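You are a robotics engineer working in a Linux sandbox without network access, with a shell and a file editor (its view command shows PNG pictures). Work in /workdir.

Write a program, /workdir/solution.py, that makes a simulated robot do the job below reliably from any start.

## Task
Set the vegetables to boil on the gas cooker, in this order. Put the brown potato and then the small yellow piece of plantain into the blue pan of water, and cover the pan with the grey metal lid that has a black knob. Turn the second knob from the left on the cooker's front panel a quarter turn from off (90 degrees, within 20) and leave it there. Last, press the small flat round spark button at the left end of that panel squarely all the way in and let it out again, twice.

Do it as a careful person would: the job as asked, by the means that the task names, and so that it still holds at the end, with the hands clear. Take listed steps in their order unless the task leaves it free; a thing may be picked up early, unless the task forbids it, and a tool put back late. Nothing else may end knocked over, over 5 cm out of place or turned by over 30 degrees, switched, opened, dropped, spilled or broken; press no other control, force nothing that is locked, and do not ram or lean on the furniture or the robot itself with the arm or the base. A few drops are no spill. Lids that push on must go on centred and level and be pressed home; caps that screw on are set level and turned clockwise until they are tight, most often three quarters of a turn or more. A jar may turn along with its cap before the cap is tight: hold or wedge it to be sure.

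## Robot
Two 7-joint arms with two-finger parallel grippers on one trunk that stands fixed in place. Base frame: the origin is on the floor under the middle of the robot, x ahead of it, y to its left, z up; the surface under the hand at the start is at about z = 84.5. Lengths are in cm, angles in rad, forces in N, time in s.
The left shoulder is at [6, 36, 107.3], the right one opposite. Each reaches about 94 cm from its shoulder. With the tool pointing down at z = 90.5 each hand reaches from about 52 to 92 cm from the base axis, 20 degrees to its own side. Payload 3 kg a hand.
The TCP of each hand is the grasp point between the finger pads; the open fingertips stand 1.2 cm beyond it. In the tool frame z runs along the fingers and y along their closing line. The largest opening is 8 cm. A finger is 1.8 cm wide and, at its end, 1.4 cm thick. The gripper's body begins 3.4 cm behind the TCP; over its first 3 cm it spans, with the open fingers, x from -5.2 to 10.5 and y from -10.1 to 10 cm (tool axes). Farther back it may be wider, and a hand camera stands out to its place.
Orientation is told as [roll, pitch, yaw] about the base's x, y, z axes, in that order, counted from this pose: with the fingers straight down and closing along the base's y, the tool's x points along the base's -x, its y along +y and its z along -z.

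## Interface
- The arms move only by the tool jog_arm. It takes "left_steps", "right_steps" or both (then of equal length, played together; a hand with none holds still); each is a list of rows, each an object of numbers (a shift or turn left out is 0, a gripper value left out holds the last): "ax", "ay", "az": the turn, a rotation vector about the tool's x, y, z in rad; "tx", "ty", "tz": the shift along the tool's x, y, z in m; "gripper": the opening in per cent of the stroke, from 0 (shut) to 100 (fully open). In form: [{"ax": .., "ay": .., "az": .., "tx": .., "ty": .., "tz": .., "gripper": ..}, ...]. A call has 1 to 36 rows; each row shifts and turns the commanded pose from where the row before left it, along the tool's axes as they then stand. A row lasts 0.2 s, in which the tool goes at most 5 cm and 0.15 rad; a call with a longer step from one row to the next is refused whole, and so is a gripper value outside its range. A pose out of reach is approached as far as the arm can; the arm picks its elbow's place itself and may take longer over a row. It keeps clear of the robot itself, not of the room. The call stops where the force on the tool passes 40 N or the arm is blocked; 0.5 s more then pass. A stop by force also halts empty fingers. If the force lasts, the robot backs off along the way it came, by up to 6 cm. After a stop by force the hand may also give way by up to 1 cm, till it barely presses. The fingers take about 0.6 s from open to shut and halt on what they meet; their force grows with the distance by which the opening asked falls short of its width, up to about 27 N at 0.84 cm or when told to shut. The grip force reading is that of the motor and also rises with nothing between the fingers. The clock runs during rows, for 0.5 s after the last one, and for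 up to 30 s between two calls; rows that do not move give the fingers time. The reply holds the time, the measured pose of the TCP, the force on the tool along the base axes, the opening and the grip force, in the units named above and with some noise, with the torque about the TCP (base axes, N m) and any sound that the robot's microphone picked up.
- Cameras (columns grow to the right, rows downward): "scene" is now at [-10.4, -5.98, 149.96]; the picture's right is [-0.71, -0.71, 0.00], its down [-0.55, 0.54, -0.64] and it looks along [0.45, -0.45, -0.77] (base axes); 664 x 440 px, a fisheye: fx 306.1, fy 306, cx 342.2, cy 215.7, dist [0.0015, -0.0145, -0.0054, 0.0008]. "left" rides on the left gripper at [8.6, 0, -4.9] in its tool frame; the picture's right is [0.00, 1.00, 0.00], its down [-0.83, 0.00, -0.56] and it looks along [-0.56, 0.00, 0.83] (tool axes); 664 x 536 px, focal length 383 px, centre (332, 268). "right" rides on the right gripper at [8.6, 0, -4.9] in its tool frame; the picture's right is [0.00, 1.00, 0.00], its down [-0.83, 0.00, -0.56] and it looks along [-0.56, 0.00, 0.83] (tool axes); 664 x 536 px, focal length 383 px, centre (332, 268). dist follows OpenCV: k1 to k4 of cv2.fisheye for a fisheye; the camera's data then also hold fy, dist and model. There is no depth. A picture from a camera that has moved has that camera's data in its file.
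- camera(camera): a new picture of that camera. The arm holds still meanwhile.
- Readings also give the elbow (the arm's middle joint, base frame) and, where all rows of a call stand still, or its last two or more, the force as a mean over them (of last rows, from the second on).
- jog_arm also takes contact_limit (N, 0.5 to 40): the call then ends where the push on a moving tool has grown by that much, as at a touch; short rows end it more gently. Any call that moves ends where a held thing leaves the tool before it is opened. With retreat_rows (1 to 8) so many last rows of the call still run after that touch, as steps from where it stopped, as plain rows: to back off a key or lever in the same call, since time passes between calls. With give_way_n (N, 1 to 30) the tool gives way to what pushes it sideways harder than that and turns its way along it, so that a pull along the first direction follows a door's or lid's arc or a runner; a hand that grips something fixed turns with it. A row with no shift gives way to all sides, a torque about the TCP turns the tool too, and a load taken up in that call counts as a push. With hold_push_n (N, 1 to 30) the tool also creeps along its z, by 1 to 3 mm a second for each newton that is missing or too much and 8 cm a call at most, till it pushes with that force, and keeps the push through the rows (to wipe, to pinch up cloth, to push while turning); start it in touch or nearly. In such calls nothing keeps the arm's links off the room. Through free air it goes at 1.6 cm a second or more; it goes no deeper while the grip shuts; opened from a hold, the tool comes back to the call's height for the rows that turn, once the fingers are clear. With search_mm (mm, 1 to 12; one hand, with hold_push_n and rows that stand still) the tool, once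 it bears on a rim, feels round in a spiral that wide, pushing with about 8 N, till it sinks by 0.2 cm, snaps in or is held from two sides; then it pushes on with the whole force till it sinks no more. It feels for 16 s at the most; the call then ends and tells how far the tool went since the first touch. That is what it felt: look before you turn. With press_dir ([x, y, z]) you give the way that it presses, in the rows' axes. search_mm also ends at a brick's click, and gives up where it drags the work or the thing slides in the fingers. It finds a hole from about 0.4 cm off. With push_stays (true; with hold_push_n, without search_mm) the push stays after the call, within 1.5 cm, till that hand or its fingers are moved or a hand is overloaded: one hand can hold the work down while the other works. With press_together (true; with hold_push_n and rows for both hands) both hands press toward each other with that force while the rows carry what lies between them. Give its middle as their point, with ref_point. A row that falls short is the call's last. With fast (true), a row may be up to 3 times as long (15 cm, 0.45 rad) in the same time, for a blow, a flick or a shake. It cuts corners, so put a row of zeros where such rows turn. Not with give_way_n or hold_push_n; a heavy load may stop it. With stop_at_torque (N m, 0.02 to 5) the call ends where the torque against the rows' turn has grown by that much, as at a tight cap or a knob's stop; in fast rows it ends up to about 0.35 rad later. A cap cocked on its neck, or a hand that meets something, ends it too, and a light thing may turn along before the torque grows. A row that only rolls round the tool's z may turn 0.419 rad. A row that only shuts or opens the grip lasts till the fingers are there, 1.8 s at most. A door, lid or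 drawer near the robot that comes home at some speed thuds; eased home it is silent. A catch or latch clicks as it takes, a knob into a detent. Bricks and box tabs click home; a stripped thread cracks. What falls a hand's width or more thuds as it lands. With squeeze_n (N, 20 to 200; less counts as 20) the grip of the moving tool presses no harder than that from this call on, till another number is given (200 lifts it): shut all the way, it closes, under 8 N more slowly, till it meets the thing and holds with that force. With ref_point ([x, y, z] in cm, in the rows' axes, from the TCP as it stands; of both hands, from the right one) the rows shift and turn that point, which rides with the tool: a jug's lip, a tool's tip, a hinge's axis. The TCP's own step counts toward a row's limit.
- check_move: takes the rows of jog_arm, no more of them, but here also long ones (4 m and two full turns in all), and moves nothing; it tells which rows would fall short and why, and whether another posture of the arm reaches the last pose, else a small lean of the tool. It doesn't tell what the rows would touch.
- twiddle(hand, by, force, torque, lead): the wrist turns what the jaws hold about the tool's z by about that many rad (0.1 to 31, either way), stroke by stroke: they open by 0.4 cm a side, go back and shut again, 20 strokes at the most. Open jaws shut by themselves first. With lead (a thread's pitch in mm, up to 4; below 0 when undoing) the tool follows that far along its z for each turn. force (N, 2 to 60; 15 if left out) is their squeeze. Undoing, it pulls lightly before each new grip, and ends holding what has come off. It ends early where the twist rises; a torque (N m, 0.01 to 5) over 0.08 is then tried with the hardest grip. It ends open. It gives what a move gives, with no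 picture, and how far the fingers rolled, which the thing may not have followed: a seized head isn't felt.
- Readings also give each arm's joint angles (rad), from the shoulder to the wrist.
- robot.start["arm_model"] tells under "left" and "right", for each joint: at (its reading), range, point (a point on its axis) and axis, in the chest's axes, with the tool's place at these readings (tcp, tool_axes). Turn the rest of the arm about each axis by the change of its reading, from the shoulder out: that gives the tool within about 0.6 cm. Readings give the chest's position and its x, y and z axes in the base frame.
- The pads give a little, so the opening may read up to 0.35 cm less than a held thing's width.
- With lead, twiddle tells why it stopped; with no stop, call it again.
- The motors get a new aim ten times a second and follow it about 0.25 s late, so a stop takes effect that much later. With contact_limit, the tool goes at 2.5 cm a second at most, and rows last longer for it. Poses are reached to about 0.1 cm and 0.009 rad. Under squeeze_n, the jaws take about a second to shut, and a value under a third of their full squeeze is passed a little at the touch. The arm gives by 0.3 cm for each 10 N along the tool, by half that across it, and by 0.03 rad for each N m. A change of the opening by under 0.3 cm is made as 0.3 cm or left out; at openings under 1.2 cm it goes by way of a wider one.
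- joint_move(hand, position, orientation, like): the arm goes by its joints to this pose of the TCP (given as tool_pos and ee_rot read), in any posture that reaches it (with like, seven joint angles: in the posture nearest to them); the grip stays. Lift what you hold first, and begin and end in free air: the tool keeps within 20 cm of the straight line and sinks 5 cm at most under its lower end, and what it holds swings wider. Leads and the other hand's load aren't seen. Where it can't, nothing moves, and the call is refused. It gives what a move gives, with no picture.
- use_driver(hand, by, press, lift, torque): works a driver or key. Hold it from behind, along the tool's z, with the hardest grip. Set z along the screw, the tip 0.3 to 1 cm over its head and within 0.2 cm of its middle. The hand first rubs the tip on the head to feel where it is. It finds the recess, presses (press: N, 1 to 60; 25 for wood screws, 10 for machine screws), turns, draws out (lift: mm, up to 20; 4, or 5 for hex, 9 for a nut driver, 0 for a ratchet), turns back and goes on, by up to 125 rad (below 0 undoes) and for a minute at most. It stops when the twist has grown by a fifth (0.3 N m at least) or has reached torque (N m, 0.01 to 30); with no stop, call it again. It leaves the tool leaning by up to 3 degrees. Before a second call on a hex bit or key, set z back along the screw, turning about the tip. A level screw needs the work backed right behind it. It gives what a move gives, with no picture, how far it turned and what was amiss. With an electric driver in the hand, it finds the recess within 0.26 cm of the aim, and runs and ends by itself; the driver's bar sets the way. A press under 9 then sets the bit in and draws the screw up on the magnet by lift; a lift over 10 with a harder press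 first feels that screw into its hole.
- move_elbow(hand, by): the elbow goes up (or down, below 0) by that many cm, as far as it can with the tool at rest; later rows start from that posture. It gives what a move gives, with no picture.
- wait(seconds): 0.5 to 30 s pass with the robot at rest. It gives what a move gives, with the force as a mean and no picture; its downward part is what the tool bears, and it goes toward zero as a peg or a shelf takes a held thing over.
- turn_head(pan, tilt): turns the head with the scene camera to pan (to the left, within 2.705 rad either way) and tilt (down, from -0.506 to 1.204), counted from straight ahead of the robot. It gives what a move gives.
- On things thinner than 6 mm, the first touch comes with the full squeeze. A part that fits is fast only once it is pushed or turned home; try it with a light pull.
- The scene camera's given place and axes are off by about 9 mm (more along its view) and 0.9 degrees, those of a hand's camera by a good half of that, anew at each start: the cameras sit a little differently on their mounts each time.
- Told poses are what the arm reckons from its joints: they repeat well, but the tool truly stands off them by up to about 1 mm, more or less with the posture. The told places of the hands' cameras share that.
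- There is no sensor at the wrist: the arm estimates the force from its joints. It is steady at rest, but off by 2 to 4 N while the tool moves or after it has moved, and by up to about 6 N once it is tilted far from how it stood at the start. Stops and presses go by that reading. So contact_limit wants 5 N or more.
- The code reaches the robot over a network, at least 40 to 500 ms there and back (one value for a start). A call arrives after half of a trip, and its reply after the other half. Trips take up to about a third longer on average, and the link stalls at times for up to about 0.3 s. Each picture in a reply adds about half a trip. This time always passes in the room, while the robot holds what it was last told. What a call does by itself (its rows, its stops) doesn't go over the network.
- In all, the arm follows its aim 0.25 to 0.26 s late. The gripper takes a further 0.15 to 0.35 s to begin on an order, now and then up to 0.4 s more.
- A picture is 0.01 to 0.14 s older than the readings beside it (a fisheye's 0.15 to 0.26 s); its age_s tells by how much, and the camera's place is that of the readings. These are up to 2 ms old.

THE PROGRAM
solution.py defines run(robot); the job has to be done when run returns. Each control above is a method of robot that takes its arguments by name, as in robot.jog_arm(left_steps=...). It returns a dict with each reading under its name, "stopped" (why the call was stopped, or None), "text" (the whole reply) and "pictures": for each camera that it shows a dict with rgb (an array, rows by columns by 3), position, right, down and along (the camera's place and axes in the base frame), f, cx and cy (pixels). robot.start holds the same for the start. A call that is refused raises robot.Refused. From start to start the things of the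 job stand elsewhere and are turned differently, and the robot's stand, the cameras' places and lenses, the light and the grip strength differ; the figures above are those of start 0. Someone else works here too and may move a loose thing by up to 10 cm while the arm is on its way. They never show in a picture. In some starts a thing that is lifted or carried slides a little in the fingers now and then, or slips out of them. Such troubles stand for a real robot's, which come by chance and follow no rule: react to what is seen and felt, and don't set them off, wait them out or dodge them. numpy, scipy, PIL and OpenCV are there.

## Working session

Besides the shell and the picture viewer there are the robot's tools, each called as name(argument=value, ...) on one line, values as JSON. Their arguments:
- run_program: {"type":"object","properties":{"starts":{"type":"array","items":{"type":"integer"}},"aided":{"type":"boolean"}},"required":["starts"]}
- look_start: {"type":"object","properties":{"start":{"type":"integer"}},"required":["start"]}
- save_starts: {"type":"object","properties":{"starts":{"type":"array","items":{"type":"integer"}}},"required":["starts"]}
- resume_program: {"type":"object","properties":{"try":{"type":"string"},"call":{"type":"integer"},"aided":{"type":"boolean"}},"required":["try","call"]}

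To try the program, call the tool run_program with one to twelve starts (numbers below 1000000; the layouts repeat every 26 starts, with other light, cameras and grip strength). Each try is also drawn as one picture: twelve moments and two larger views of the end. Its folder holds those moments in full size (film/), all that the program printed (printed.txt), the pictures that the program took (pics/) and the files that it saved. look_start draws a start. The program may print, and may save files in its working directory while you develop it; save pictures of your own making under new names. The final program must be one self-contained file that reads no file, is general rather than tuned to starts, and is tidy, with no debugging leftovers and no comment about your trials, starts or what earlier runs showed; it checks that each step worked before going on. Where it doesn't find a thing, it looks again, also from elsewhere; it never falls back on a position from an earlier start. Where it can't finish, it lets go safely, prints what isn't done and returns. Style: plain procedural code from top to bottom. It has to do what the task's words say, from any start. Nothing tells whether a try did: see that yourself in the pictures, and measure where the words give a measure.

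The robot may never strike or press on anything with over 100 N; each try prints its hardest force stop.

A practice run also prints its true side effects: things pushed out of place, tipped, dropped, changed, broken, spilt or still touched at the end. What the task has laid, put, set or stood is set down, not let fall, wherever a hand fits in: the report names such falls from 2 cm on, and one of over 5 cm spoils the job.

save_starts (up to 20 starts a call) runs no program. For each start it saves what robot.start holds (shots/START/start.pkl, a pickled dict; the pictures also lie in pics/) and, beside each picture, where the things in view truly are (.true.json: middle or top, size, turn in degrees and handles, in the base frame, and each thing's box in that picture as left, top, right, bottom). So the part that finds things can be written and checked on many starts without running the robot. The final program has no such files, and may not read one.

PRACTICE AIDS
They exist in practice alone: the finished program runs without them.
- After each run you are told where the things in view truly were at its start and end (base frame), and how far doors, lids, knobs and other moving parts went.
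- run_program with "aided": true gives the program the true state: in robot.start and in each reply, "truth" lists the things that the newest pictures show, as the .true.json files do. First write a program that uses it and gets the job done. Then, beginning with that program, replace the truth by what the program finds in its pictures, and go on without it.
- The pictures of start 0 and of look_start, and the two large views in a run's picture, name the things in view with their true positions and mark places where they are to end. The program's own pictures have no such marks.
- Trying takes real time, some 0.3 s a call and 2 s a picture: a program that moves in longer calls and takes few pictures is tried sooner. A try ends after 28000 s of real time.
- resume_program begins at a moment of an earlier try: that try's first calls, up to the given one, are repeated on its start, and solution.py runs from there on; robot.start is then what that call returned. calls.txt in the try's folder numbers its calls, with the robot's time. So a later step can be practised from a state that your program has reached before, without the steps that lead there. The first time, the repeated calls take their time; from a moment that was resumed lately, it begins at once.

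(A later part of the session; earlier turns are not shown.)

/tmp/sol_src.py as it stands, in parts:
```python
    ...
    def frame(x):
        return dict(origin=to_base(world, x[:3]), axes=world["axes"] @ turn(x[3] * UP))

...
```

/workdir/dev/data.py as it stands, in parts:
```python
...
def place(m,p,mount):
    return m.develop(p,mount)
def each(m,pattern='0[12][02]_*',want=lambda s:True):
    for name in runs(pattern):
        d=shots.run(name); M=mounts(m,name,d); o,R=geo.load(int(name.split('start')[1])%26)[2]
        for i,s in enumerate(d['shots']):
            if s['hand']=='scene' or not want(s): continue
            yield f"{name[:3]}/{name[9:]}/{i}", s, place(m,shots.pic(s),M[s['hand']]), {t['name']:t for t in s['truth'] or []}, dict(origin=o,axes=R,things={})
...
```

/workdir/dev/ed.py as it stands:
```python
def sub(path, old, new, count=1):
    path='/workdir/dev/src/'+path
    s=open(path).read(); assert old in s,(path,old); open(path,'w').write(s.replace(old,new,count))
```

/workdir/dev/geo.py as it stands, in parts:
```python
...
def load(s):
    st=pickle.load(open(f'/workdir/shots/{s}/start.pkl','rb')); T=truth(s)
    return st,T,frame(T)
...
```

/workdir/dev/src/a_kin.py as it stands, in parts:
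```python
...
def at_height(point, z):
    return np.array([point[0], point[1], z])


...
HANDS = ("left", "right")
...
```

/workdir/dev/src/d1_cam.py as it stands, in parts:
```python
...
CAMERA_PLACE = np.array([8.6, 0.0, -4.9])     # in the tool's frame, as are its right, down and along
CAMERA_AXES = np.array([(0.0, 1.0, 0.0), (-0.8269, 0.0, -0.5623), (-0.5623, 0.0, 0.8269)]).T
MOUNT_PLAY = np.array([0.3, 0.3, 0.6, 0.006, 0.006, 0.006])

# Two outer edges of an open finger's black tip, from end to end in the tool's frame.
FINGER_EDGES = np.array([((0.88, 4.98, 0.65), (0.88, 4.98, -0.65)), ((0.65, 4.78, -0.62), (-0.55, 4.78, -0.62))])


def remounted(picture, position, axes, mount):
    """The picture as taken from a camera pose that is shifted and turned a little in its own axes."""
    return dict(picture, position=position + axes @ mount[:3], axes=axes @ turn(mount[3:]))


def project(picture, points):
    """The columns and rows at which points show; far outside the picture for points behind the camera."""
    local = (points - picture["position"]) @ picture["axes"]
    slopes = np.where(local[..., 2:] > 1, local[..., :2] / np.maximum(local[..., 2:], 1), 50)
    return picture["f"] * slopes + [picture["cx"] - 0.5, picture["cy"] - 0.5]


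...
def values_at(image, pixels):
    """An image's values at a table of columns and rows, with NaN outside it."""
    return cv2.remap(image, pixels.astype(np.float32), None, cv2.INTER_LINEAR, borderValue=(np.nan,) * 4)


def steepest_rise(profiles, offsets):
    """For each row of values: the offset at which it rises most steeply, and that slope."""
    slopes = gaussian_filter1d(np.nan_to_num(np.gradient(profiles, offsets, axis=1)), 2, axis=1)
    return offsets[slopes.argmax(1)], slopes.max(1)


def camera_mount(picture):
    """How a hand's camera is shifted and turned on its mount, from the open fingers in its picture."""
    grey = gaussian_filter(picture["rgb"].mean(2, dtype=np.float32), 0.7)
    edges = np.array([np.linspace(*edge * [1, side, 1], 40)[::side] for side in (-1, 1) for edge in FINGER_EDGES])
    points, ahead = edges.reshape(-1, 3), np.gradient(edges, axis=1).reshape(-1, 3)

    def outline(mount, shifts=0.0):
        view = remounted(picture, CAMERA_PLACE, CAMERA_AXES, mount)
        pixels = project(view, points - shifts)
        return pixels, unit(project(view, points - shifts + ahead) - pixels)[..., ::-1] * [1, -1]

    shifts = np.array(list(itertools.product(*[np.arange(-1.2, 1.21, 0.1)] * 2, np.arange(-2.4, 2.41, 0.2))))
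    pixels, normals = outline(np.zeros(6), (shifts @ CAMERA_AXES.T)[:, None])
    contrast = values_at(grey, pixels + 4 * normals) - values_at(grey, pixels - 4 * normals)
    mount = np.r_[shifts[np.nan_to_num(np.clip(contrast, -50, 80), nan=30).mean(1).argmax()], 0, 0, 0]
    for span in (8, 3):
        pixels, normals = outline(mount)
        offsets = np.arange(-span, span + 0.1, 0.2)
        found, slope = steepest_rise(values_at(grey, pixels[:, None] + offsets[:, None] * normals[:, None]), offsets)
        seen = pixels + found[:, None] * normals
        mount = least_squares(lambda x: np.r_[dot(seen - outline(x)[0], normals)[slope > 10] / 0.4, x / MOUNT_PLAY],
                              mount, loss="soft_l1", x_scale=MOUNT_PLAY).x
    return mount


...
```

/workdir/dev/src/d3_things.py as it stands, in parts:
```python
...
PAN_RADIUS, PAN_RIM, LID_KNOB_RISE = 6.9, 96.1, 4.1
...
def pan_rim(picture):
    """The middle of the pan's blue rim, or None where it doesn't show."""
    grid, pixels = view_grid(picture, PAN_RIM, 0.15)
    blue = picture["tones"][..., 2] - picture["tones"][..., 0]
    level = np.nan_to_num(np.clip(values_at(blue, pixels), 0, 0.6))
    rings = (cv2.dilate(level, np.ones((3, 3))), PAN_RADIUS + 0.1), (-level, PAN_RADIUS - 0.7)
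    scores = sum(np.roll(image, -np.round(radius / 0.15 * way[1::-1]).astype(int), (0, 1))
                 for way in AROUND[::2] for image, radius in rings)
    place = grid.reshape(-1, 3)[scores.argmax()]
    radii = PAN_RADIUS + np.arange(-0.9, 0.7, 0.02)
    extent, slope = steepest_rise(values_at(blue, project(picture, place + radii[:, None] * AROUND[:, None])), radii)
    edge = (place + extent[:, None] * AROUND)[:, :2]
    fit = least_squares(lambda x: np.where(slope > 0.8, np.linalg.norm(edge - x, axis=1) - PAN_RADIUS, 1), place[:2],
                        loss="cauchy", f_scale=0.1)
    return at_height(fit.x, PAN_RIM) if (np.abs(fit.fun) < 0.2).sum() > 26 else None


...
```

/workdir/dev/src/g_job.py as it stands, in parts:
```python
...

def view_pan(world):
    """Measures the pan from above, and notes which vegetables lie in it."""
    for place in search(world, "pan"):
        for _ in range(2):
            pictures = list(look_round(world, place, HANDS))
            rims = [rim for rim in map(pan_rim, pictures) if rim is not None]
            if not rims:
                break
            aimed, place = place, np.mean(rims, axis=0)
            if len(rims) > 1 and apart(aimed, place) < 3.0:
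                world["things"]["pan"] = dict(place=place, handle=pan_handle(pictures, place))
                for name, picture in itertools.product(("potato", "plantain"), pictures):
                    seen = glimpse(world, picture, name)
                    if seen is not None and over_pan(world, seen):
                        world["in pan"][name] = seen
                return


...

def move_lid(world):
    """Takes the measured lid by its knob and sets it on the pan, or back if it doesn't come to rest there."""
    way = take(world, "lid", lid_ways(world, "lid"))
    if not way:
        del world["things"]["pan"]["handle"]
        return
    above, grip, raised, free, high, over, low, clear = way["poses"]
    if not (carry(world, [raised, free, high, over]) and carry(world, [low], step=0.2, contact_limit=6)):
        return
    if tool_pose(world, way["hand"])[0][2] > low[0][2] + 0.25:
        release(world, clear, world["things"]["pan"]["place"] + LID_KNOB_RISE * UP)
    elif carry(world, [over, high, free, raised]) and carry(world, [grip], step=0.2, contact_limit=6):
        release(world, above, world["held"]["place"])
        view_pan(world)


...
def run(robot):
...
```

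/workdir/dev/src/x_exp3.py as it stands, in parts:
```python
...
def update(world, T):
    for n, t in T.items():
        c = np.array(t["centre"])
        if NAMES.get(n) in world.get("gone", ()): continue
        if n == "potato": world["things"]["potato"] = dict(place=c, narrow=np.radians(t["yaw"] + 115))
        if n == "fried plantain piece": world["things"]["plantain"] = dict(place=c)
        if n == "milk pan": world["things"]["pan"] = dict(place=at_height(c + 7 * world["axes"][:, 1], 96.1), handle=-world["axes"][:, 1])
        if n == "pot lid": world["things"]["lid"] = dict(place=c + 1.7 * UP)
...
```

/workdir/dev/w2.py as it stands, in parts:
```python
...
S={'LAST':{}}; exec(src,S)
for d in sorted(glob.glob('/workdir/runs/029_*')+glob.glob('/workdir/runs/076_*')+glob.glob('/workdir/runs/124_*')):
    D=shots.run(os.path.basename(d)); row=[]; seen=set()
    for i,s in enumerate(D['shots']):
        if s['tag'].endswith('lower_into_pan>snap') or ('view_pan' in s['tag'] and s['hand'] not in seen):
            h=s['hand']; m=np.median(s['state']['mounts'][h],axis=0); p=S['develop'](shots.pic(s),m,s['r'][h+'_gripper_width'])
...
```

View /workdir/view/a.png

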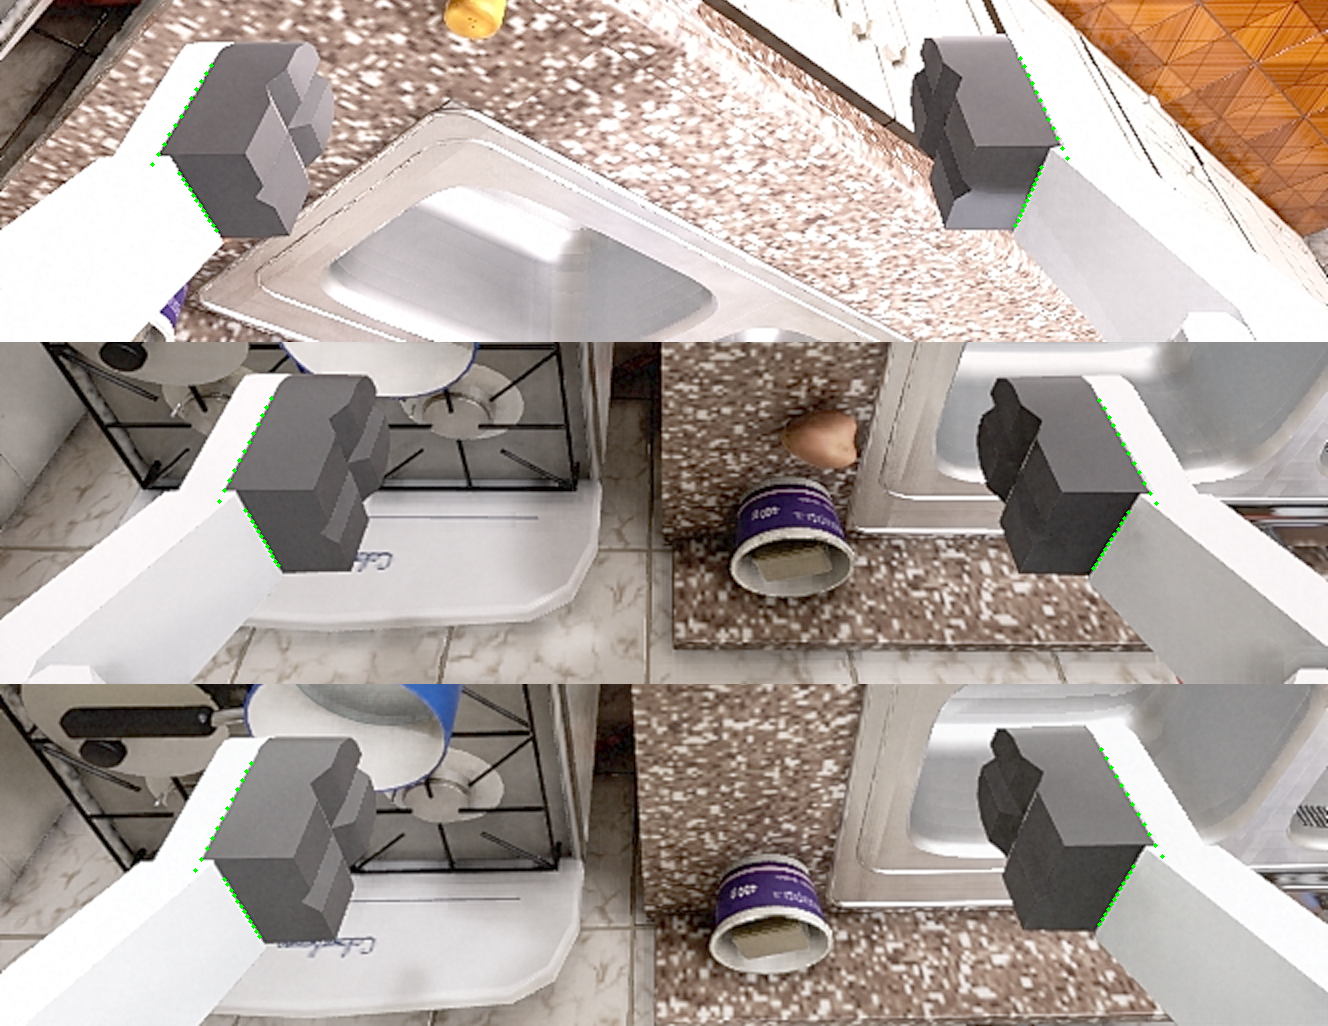

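```bash
cd /workdir/dev; cat > w5.py <<'E'
import sys, glob, os, numpy as np, shots, cv2, pickle
from scipy.optimize import least_squares
src="\n\n".join(open('src/'+f).read() for f in "a_kin.py b_plan.py c_move.py d1_cam.py d2_hob.py d3_things.py e_ways.py g_job.py".split())
S={}; exec(src,S); globals().update(S)
data=[]
for n in sorted(map(int,os.listdir('/workdir/shots'))):
  for h in HANDS:
    p=pickle.load(open(f'/workdir/shots/{n}/start.pkl','rb'))['pictures'][h]
    m=camera_mount(p); v=remounted(p,CAMERA_PLACE,CAMERA_AXES,m)
    grey=gaussian_filter(p['rgb'].mean(2,dtype=np.float32),0.7)
    pts=np.array([(0.6,s*y,1.0) for s in (-1,1) for y in np.linspace(4.45,4.9,10)])
    px=project(v,pts); off=np.arange(-15,15,0.2)
    f,sl=steepest_rise(values_at(grey,px[:,None]+off[:,None]*np.array([0,-1.])),off)
    ok=sl>10
    if ok.sum()>10:
        med=np.median(f[ok]); ok&=abs(f-med)<2
        seen=px+f[:,None]*[0,-1]
        data.append((v,seen[ok],pts[ok],m,n,h,med))
print(len(data), np.round([d[-1] for d in data],1))
def res(x): return np.array([np.median(project(v,np.c_[np.full(len(P),x[0]),P[:,1],np.full(len(P),x[1])])[:,1]-s[:,1]) for v,s,P,*_ in data])
r=least_squares(res,[0.6,1.0],loss='cauchy',f_scale=0.5); print(r.x,np.round(r.fun,1), np.median(abs(r.fun)))
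for x0 in (0.3,0.5,0.7,0.88):
    r=least_squares(lambda z:res([x0,z[0]]),[1.0],loss='cauchy',f_scale=0.5); print(x0,r.x,r.cost)
M=np.array([d[3] for d in data]); print(M.mean(0).round(3),M.std(0).round(3),abs(M).max(0).round(3))
E
python w5.py
```

```text
117 [ 7.   7.4  7.4  8.2  7.   7.4  7.5  7.4  6.2  8.  12.8  7.4  7.6  7.7
  7.6  8.   8.7  7.2  6.6  7.3  8.8  8.2  7.1  8.2  8.2  8.4  7.4  7.2
  9.4  9.1  7.8  7.8  7.8  7.2  7.8 10.4  7.4  7.9  4.6  5.6  7.4  7.4
  7.4  8.3  8.   7.4  8.2  7.2  8.   7.8  7.2  7.4  6.8  8.2  7.7  7.
  6.8  7.6  7.8  7.6  7.6  8.  12.6  7.4 13.8  7.6  9.4  7.2  9.6  6.8
 11.   7.4  8.   7.6  7.4  8.4  7.6  7.8  7.6  8.4  7.5  7.1  8.   7.2
 11.2  7.8  8.6  7.8  9.3  8.9  7.2  7.8  6.7  7.7  7.8  7.6  7.3  6.6
 10.4  6.3  6.4  7.6  8.2  7.2  8.2  5.9  8.2  5.9  8.4  7.4  7.5  7.4
  7.7  7.8  9.8  5.3 10.2]
numpy/_core/fromnumeric.py:3860: RuntimeWarning: Mean of empty slice.
  return _methods._mean(a, axis=axis, dtype=dtype,
numpy/_core/_methods.py:144: RuntimeWarning: invalid value encountered in scalar divide
  ret = ret.dtype.type(ret / rcount)
Traceback (most recent call last):
  File "/workdir/dev/w5.py", line 21, in <module>
    r=least_squares(res,[0.6,1.0],loss='cauchy',f_scale=0.5); print(r.x,np.round(r.fun,1), np.median(abs(r.fun)))
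ValueError: Residuals are not finite in the initial point.
```

```bash
cd /workdir/dev; sed -i 's/        data.append((v,seen/        if ok.any(): data.append((v,seen/; s/^print(len(data), np.*$/print(len(data))/' w5.py; python w5.py
```

```text
116
[0.79364681 1.07399214] [-0.5  0.1  0.1  0.3 -0.  -0.  -0.  -0.3  0.1 -0.2  5.7 -0.   0.  -0.3
  0.4  0.2 -0.5 -0.2 -2.2  0.2 -0.2 -0.2  0.  -0.4  0.4 -0.   0.6 -0.
  3.2  1.5  0.3  0.4  0.1 -0.1  0.1 -0.3 -0.2 -2.6 -2.9  0.1 -0.1  0.2
 -0.4 -0.3 -0.1 -0.1 -0.1 -0.5 -0.3 -0.7  0.3 -2.9  0.5 -0.2 -0.3 -0.4
  0.2  0.3  0.3  0.2  0.6  5.3 -0.1  7.6  0.2  3.7 -0.3  1.4 -0.2  3.3
 -0.2 -0.1  0.4  0.7 -0.1  0.1 -0.   0.1  0.   0.1 -0.3  0.6  0.2  4.
  0.4  0.3  0.6  0.6  0.3 -0.2 -0.1 -2.5  0.7 -0.1 -0.1 -0.6 -0.8  3.2
 -1.9 -0.8  0.2 -0.2 -0.3 -0.4 -3.7  0.3 -2.2  0.2  0.2 -0.1 -0.   0.3
  0.3  2.2 -2.4  2.8] 0.28445982754278987
0.3 [1.45103986] 20.237078872524542
0.5 [1.29880794] 16.699709027917557
0.7 [1.14529447] 13.44692656269122
0.88 [1.00860928] 13.421200953061515
[ 0.025 -0.016 -0.04   0.001 -0.002  0.001] [0.287 0.287 0.574 0.006 0.007 0.006] [1.04  0.867 1.512 0.016 0.018 0.019]
```

```bash
cd /workdir/dev; cat > w6.py <<'E'
import sys, glob, os, numpy as np, shots, cv2, pickle
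from multiprocessing import Pool
src="\n\n".join(open('src/'+f).read() for f in "a_kin.py b_plan.py c_move.py d1_cam.py d2_hob.py d3_things.py e_ways.py g_job.py".split())
S={}; exec(src,S)
names="029_start11 029_start12 029_start13 029_start16 029_start26 029_start36 029_start4 029_start9 076_start3 076_start5 076_start6 076_start7 076_start8 124_start221 124_start222 124_start223 124_start225 124_start226 124_start228 028_start19 028_start2 028_start27 028_start0".split()
def one(name):
    D=shots.run(name); rows=[]
    for h in ('left','right'):
        pics=[D['start']['pictures'][h]]+[shots.pic(s) for s in D['shots'] if s['hand']==h and s['r'][h+'_gripper_width']>7.95][:9]
        M=np.array([S['camera_mount'](p) for p in pics]); m=np.median(M[:7],axis=0)
        # error of a point 18 cm ahead, and of the place
        rows.append((name,h,len(M),m,np.abs(M-m)[:,:3].max(1)))
    return rows
if __name__=='__main__':
    with Pool(4) as P: R=sum(P.map(one,names),[])
    for name,h,n,m,e in R: print(name,h[0],np.round(m[:3],2),np.round(m[3:]*100,1),np.round(e,2) if e.max()>0.15 else '')
    E=np.concatenate([r[4] for r in R]); print('mean',E.mean().round(3),'>0.15',(E>0.15).sum(),'>0.3',(E>0.3).sum(),len(E))
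E
nproc; time python w6.py
```

```text
2
029_start11 l [-0.3   0.27  0.54] [-0.2 -1.   0.5] 
029_start11 r [-0.    0.5   1.21] [ 0.1  1.  -0.4] [0.03 0.05 0.02 0.02 0.66 0.02 0.02 0.07 0.07 0.01]
029_start12 l [ 0.07 -0.33 -0.69] [0.6 0.1 0.1] 
029_start12 r [-0.29  0.13  1.49] [ 0.7  0.3 -1. ] [0.06 0.02 0.01 0.08 0.01 0.11 0.62 0.08 0.6  0.1 ]
029_start13 l [ 0.24  0.49 -0.7 ] [ 0.3 -0.3 -1. ] 
029_start13 r [-0.02  0.13 -0.51] [ 0.   0.4 -0.9] 
029_start16 l [-0.28 -0.8   0.34] [ 1.   1.  -2.4] [0.32 0.26 0.01 0.01 0.01 0.05 0.07 0.12 0.04 0.08]
029_start16 r [-0.28  0.6   0.82] [0.4 0.9 0.5] 
029_start26 l [0.47 0.21 0.14] [-0.  -1.2  0.3] 
029_start26 r [-0.18  0.49  0.4 ] [ 0.4  0.6 -0.8] 
029_start36 l [-0.5   0.4   0.35] [ 0.7 -0.6  0.3] 
029_start36 r [ 0.16  0.37 -0.5 ] [-0.2  0.3  0.1] 
029_start4 l [ 0.07  0.26 -0.85] [-0.3 -0.9 -1.2] 
029_start4 r [-0.31 -0.28  0.78] [-0.4  0.2 -1. ] 
029_start9 l [ 0.41 -0.37  0.24] [ 0.4 -1.4  0.6] 
029_start9 r [ 0.01 -0.3   0.17] [ 0.4  0.2 -0.4] 
076_start3 l [-0.17  0.17 -0.25] [-0.8 -0.7  0.1] 
076_start3 r [ 0.14 -0.21  0.18] [ 1.   0.4 -0.5] 
076_start5 l [-0.09 -0.14 -1.28] [-0.6 -0.8  0.1] 
076_start5 r [-0.17  0.29  0.49] [0.8 1.2 0.7] 
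076_start6 l [-0.04  0.02 -0.82] [ 1.   0.1 -0.5] 
076_start6 r [-0.08 -0.31 -0.14] [0.1 0.1 1.6] 
076_start7 l [-0.03  0.14 -0.03] [-0.1 -0.5  1.9] 
076_start7 r [0.13 0.53 0.09] [-0.6  0.4 -0.4] 
076_start8 l [-0.01  0.37  0.16] [ 0.4  0.7 -0. ] 
076_start8 r [-0.18 -0.24 -0.56] [ 0.4  0.4 -0.7] 
124_start221 l [ 0.01  0.39 -0.39] [-0.4 -0.8  0.3] 
124_start221 r [ 0.81 -0.29 -0.76] [-0.3  0.4 -0.3] 
124_start222 l [0.07 0.47 0.75] [ 0.2 -0.8 -0.7] 
124_start222 r [-0.07 -0.04 -1.29] [ 0.4  1.1 -1.4] 
124_start223 l [ 0.3   0.07 -0.42] [-0.4 -0.6 -0.3] 
124_start223 r [-0.85  0.6   0.56] [0.2 0.4 0.3] 
124_start225 l [ 0.53 -0.16 -0.78] [-0.3 -1.2 -0.8] 
124_start225 r [-0.15  0.2   0.54] [ 0.4  0.  -0.2] 
124_start226 l [0.23 0.07 1.32] [ 0.5  0.1 -0. ] [0.7  0.21 0.35 0.66 0.25 0.27 0.68 0.67 0.33 0.68]
124_start226 r [-0.33  0.41 -0.13] [-0.   0.3  0.1] 
124_start228 l [-0.31  0.01 -1.31] [-0.3 -0.7 -0.5] 
124_start228 r [1.01 0.58 0.18] [ 0.7  1.2 -0.6] 
028_start19 l [-0.12 -0.09 -0.5 ] [-0.3  0.2 -0.2] 
028_start19 r [ 0.18  0.27 -0.84] [-0.4 -0.   0.4] [0.05 0.   0.03 0.03 0.02 0.04 0.03 0.04 0.04 0.83]
028_start2 l [ 0.2  -0.1  -0.93] [ 0.6 -0.2  0.1] 
028_start2 r [ 0.02 -0.06 -0.11] [-0.7 -0.1  0.5] 
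028_start27 l [-0.11 -0.07 -0.67] [ 0.8 -1.   0.2] 
028_start27 r [-0.24  0.47  0.76] [-0.2 -0.1  0.4] 
028_start0 l [ 0.68  0.22 -0.51] [ 1.1 -0.5  0.9] 
028_start0 r [ 0.13 -0.26 -0.43] [ 0.9  0.6 -0.5] [0.02 0.03 0.   0.02 0.06 0.09 0.08 0.15 0.16 0.04]
mean 0.057 >0.15 18 >0.3 12 384
real	1m22.290s
user	2m9.503s
sys	0m27.335s
```

```bash
cd /workdir/dev; cp src/d1_cam.py /tmp/d1_old.py; python - <<'E'
from ed import sub
sub('d1_cam.py','''# Two outer edges of an open finger's black tip, from end to end in the tool's frame.
FINGER_EDGES = np.array([((0.88, 4.98, 0.65), (0.88, 4.98, -0.65)), ((0.65, 4.78, -0.62), (-0.55, 4.78, -0.62))])
''','''# Three edges of an open finger's black tip, from end to end in the tool's frame.
FINGER_EDGES = np.array([((0.79, 4.35, 1.075), (0.79, 4.9, 1.075)), ((0.88, 4.98, 0.65), (0.88, 4.98, -0.55)),
                         ((0.65, 4.78, -0.62), (-0.55, 4.78, -0.62))])
''')
sub('d1_cam.py','''    grey = gaussian_filter(picture["rgb"].mean(2, dtype=np.float32), 0.7)
    edges = np.array([np.linspace(*edge * [1, side, 1], 40)''','''    grey = gaussian_filter(picture["rgb"].mean(2, dtype=np.float32), 0.7)
    edges = np.array([np.linspace(*edge * [1, side, 1], 24)''')
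sub('d1_cam.py','''    contrast = values_at(grey, pixels + 4 * normals) - values_at(grey, pixels - 4 * normals)
    mount = np.r_[shifts[np.nan_to_num(np.clip(contrast, -50, 80), nan=30).mean(1).argmax()], 0, 0, 0]
''','''    contrast = np.log(values_at(grey + 20, pixels + 4 * normals) / values_at(grey + 20, pixels - 4 * normals))
    mount = np.r_[shifts[np.nan_to_num(np.clip(contrast, -0.5, 0.9), nan=0.3).mean(1).argmax()], 0, 0, 0]
''')
sub('d1_cam.py','''[slope > 10] / 0.4, x / MOUNT_PLAY],
                              mount, loss="soft_l1", x_scale=MOUNT_PLAY).x''','''[slope > 6] / 0.4, x / MOUNT_PLAY],
                              mount, loss="soft_l1", x_scale=MOUNT_PLAY).x''')
E
time python w6.py
```

```text
029_start11 l [-0.33  0.27  0.53] [-0.  -0.8  0.3] [0.34 0.04 0.06 0.06 0.14 0.   0.01 0.04 0.05 0.1 ]
029_start11 r [-0.    0.52  1.2 ] [ 0.4  1.  -0.4] [0.86 0.01 0.02 0.02 0.02 0.07 0.07 0.09 0.03 0.08]
029_start12 l [ 0.05 -0.32 -0.69] [ 0.7  0.2 -0. ] [0.02 0.02 0.03 0.13 0.01 0.18 0.27 0.16 0.06 0.03]
029_start12 r [-0.17  0.15  1.48] [ 1.  -0.2 -0.8] [0.07 0.11 0.04 0.1  0.63 0.   0.29 0.01 0.15 1.01]
029_start13 l [-0.13  0.44 -0.7 ] [-0.   2.3 -2.6] 
029_start13 r [-0.01  0.15 -0.53] [ 0.3  0.3 -0.8] [0.03 0.09 0.04 0.03 0.08 0.01 0.05 0.18 0.04 0.03]
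029_start16 l [ 0.14 -0.87  0.43] [ 1.  -0.   1.5] [0.08 0.16 0.08 0.01 0.02 0.03 0.03 0.12 0.07 0.12]
029_start16 r [-0.33  0.61  0.81] [0.5 1.4 0.3] 
029_start26 l [0.46 0.22 0.14] [ 0.1 -1.1  0.2] [0.03 0.74 0.02 0.06]
029_start26 r [-0.28  0.5   0.39] [ 0.6  1.4 -1.2] 
029_start36 l [-0.61  0.48  0.35] [ 0.7  0.2 -0.1] [0.04 0.76 0.11]
029_start36 r [ 0.22  0.39 -0.51] [-0.  -0.1  0.5] 
029_start4 l [ 0.1   0.27 -0.85] [-0.1 -1.1 -1.1] [0.26 0.09 0.05 0.01 0.04 0.03 0.06 0.06]
029_start4 r [-0.31 -0.29  0.79] [-0.4  0.2 -1. ] 
029_start9 l [ 0.44 -0.36  0.23] [ 0.5 -1.6  0.8] [0.16 0.13 0.02 0.15 0.13 0.04 0.03 0.07 0.14 0.08]
029_start9 r [-0.02 -0.31  0.17] [ 0.3  0.4 -0.6] 
076_start3 l [-0.22  0.2  -0.26] [-0.5 -0.4 -0.2] [0.06 0.   0.02 0.02 0.05 0.05 0.04 0.05 0.04 1.49]
076_start3 r [ 0.14 -0.23  0.18] [ 1.1  0.5 -0.6] 
076_start5 l [-0.09 -0.11 -1.29] [-0.4 -0.7 -0. ] [0.25 0.1  0.08 0.03 0.02 0.1  0.05 0.11 0.03 0.08]
076_start5 r [-0.23  0.29  0.49] [0.8 1.7 0.4] [0.09 0.06 0.05 0.06 0.03 0.08 0.04 0.05 1.09 0.35]
076_start6 l [ 0.    0.03 -0.83] [ 1.  -0.2 -0.2] [0.73 0.11 0.03 0.1  0.03 0.02 0.03 0.35 0.07 0.04]
076_start6 r [-0.2  -0.29 -0.14] [0.2 0.9 1. ] [0.09 0.06 0.04 0.07 1.07 0.05 0.08 0.78 0.13 0.12]
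076_start7 l [-0.1   0.14 -0.04] [ 0.  -0.   1.4] [0.04 0.05 0.03 0.03 1.4  0.01 0.   0.21 0.24 0.04]
076_start7 r [0.18 0.55 0.09] [-0.4  0.  -0.2] 
076_start8 l [-0.04  0.38  0.15] [ 0.5  0.9 -0.2] 
076_start8 r [-0.19 -0.23 -0.56] [ 0.5  0.5 -0.8] [0.07 0.01 0.18 0.01 0.05]
124_start221 l [-0.25  0.42 -0.4 ] [ 0.   1.1 -0.9] 
124_start221 r [ 0.82 -0.26 -0.77] [ 0.1  0.4 -0.3] [0.27 0.13 0.11 0.05 0.04 0.01 0.03 0.06 0.02 0.05]
124_start222 l [0.07 0.49 0.74] [ 0.4 -0.8 -0.7] [0.29 0.03 0.03 0.02 0.   0.02 0.01 0.05 0.02 0.02]
124_start222 r [-0.03 -0.03 -1.3 ] [ 0.5  0.9 -1.3] 
124_start223 l [ 0.32  0.09 -0.42] [-0.2 -0.7 -0.2] [0.23 0.02 1.25 0.18 0.08 0.   0.04 0.03 0.04 0.07]
124_start223 r [-0.88  0.6   0.55] [0.4 0.6 0.2] 
124_start225 l [ 0.49 -0.16 -0.78] [-0.3 -0.9 -0.9] [0.02 0.   0.01 0.05 0.07 0.01 0.36 0.3  0.18 0.1 ]
124_start225 r [-0.11  0.2   0.54] [ 0.5 -0.3 -0. ] [0.09 0.04 0.16 0.03 0.05 0.   0.09 0.09 0.04 0.16]
124_start226 l [ 0.21 -0.39  1.49] [ 0.4  0.1 -0.1] [0.03 0.01 0.02 0.03 0.   0.01 0.26 0.04 0.03 0.02]
124_start226 r [-0.34  0.43 -0.15] [0.4 0.4 0.1] 
124_start228 l [-0.31  0.03 -1.31] [-0.2 -0.7 -0.6] [0.33 0.02 0.05 0.03 0.02 0.01 0.03 0.64 0.13 0.18]
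124_start228 r [1.06 0.59 0.18] [ 0.9  0.8 -0.4] 
028_start19 l [-0.11 -0.07 -0.51] [ 0.   0.2 -0.2] 
028_start19 r [ 0.23  0.3  -0.86] [ 0.1 -0.3  0.6] [0.06 0.01 0.16 1.27 0.07 0.03 0.04 0.07 0.01 0.08]
028_start2 l [ 0.18 -0.1  -0.93] [ 0.6 -0.1 -0. ] 
028_start2 r [-0.01 -0.04 -0.13] [-0.4  0.1  0.5] 
028_start27 l [-0.06 -0.11 -0.69] [ 0.9 -1.4  0.2] 
028_start27 r [-0.24  0.49  0.75] [ 0.1 -0.2  0.5] [0.42 0.11 0.78 0.07 0.05 0.02 0.19 0.04 0.02 0.05]
028_start0 l [ 0.45  0.15 -0.49] [ 0.2  1.1 -0. ] [0.3  0.   0.11]
028_start0 r [ 0.17 -0.25 -0.43] [ 0.9  0.4 -0.2] 
mean 0.1 >0.15 48 >0.3 21 384
real	1m13.812s
user	1m58.073s
sys	0m23.767s
```

```bash
cd /workdir/dev; cp /tmp/d1_old.py src/d1_cam.py; python - <<'E'
from ed import sub
sub('d1_cam.py','''# Two outer edges of an open finger's black tip, from end to end in the tool's frame.
FINGER_EDGES = np.array([((0.88, 4.98, 0.65), (0.88, 4.98, -0.65)), ((0.65, 4.78, -0.62), (-0.55, 4.78, -0.62))])
''','''# Edges of an open finger's black tip, from end to end in the tool's frame, and the points taken on each. The first
# shows against the room, and so counts least; the others show against the white finger.
FINGER_EDGES = np.array([((0.79, 4.35, 1.075), (0.79, 4.9, 1.075)), ((0.88, 4.98, 0.65), (0.88, 4.98, -0.55)),
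                         ((0.65, 4.78, -0.62), (-0.55, 4.78, -0.62))])
EDGE_POINTS = (6, 40, 40)
''')
sub('d1_cam.py','''    edges = np.array([np.linspace(*edge * [1, side, 1], 40)[::side] for side in (-1, 1) for edge in FINGER_EDGES])
    points, ahead = edges.reshape(-1, 3), np.gradient(edges, axis=1).reshape(-1, 3)
''','''    edges = [np.linspace(*edge * [1, side, 1], count)[::side]
             for side in (-1, 1) for edge, count in zip(FINGER_EDGES, EDGE_POINTS)]
    points, ahead = np.vstack(edges), np.vstack([np.gradient(edge, axis=0) for edge in edges])
''')
E
time python w6.py | grep -v '\] $'
```

```text
029_start12 l [ 0.06 -0.32 -0.69] [0.7 0.2 0. ] [0.05 0.02 0.01 0.11 0.   0.12 0.15 0.09 0.07 0.04]
029_start12 r [-0.22  0.13  1.49] [ 0.7  0.3 -0.9] [0.03 0.03 0.01 0.01 0.05 0.09 0.14 0.04 0.08 0.98]
029_start16 l [ 0.1  -0.87  0.43] [0.7 0.1 1.3] [0.08 0.1  0.06 0.02 0.28 0.02 0.14 0.06 0.04 0.13]
076_start6 l [-0.01  0.03 -0.83] [ 1.1 -0.1 -0.5] [0.05 0.03 0.01 0.02 0.03 0.02 0.03 0.18 0.03 0.03]
124_start226 l [ 0.21 -0.38  1.48] [ 0.6  0.2 -0. ] [0.05 0.02 0.01 0.03 0.01 0.01 0.   0.01 0.35 0.07]
028_start19 r [ 0.2   0.29 -0.85] [-0.2 -0.2  0.5] [0.06 0.   0.05 0.05 0.01 0.03 0.01 0.03 0.04 0.81]
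mean 0.045 >0.15 6 >0.3 3 384
real	1m31.145s
user	2m23.587s
sys	0m30.948s
```

```bash
cd /workdir/dev; python - <<'E'
from ed import sub
sub('d3_things.py','''    fit = least_squares(lambda x: np.where(slope > 0.8, np.linalg.norm(edge - x, axis=1) - PAN_RADIUS, 1), place[:2],
                        loss="cauchy", f_scale=0.1)
    return at_height(fit.x, PAN_RIM) if (np.abs(fit.fun) < 0.2).sum() > 26 else None
''','''    fit = least_squares(lambda x: np.where(slope > 0.8, np.linalg.norm(edge - x[:2], axis=1) - x[2], 1),
                        [*place[:2], PAN_RADIUS], loss="cauchy", f_scale=0.1)
    found = (np.abs(fit.fun) < 0.2).sum() > 26 and abs(fit.x[2] - PAN_RADIUS) < 0.5
    return at_height(fit.x, PAN_RIM) if found else None
''')
E
grep -n "def at_height" -A3 src/a_kin.py
cat > w7.py <<'E'
import sys, glob, os, numpy as np, shots
from multiprocessing import Pool
src="\n\n".join(open('src/'+f).read() for f in "a_kin.py b_plan.py c_move.py d1_cam.py d2_hob.py d3_things.py e_ways.py g_job.py".split())
src=src.replace("    found = (np.abs(fit.fun)","    LAST.update(n=(np.abs(fit.fun) < 0.2).sum(), x=fit.x)\n    found = (np.abs(fit.fun)")
S={'LAST':{}}; exec(src,S)
def one(d):
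    D=shots.run(os.path.basename(d)); row=[]; M={}; other=[]
    for h in ('left','right'):
        pics=[D['start']['pictures'][h]]+[shots.pic(s) for s in D['shots'] if s['hand']==h and s['r'][h+'_gripper_width']>7.95][:4]
        M[h]=np.median([S['camera_mount'](p) for p in pics],axis=0)
    ref=None
    for i,s in enumerate(D['shots']):
        h=s['hand']; p=S['develop'](shots.pic(s),M[h],s['r'][h+'_gripper_width'])
        if 'move_lid' in s['tag']: break
        r=S['pan_rim'](p); L=S['LAST']
        if 'view_pan' in s['tag'] and ref is None and r is not None: ref=r
        if s['tag'].endswith('lower_into_pan>snap'):
            row.append(f"{i}{h[0]} n{L['n']} r{L['x'][2]:.2f} d{S['apart'](L['x'],ref):.2f}")
        elif r is not None: other.append((i,r,L['n'],L['x'][2]))
    return os.path.basename(d),row,[f"{i}:{S['apart'](r,ref):.1f},n{n},r{rr:.1f}" for i,r,n,rr in other if S['apart'](r,ref)>0.6]
if __name__=='__main__':
    with Pool(2) as P:
        for n,row,o in P.imap(one,sorted(glob.glob('/workdir/runs/029_*')+glob.glob('/workdir/runs/076_*')+glob.glob('/workdir/runs/124_*'))): print(n,*row[:4],o,sep=' | ')
E
time python w7.py
```

```text
49:def at_height(point, z):
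50-    return np.array([point[0], point[1], z])
51-
52-
029_start11 | 10l n49 r6.96 d0.02 | 22l n47 r6.95 d0.06 | []
029_start12 | 10r n41 r6.91 d0.17 | 22l n62 r6.95 d0.12 | []
029_start13 | 10r n52 r6.90 d0.21 | 22r n49 r6.84 d0.26 | []
029_start16 | 16l n72 r7.17 d0.30 | 28r n35 r6.81 d0.51 | ['17:0.6,n72,r6.9', '18:0.6,n71,r6.9', '19:0.6,n72,r6.9', '29:0.6,n72,r6.9', '30:0.6,n72,r6.9', '31:0.6,n72,r6.9']
029_start26 | 10r n54 r6.86 d0.24 | 22r n48 r6.88 d0.22 | []
029_start36 | 8r n56 r6.90 d0.15 | 21r n53 r6.91 d0.09 | []
029_start4 | 9l n57 r6.98 d0.05 | 21r n45 r6.88 d0.54 | []
029_start9 | 15l n51 r6.99 d0.18 | 27r n44 r6.83 d0.68 | ['16:0.6,n72,r7.0', '17:0.7,n72,r7.0', '26:0.7,n45,r6.8', '28:0.7,n72,r6.9', '29:0.7,n69,r6.9', '30:0.7,n72,r6.9']
076_start13 | 10r n52 r6.90 d0.16 | 22r n52 r6.84 d0.22 | []
076_start3 | 8l n52 r6.96 d0.03 | 20l n51 r6.96 d0.06 | []
076_start5 | 9l n52 r6.82 d0.11 | 21l n49 r6.80 d0.05 | []
076_start6 | 8l n53 r6.95 d0.04 | 20r n45 r6.88 d0.06 | []
076_start7 | 8l n51 r6.98 d0.09 | 20l n49 r6.97 d0.09 | []
076_start8 | 8l n46 r6.95 d0.09 | 20l n49 r6.97 d0.02 | []
124_start221 | 10r n54 r6.86 d0.94 | 22r n56 r6.85 d0.89 | ['11:0.8,n72,r6.9', '12:0.8,n72,r6.9', '13:0.8,n72,r6.9', '21:0.9,n55,r6.8', '23:0.8,n72,r6.9', '24:0.8,n71,r6.9', '25:0.8,n72,r6.9']
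124_start222 | 19l n48 r6.94 d0.37 | 31l n47 r6.91 d0.14 | []
124_start223 | 8l n56 r6.95 d0.19 | 20l n48 r6.99 d0.21 | []
124_start225 | 8l n56 r6.96 d0.20 | 20r n49 r6.90 d0.07 | []
124_start226 | 8l n44 r7.00 d0.16 | 17l n42 r6.99 d0.13 | 26l n41 r7.01 d0.15 | 35l n42 r7.00 d0.15 | []
124_start228 | 10l n56 r6.94 d0.34 | 22l n57 r6.94 d0.21 | []
real	0m49.685s
user	1m20.764s
sys	0m14.106s
```

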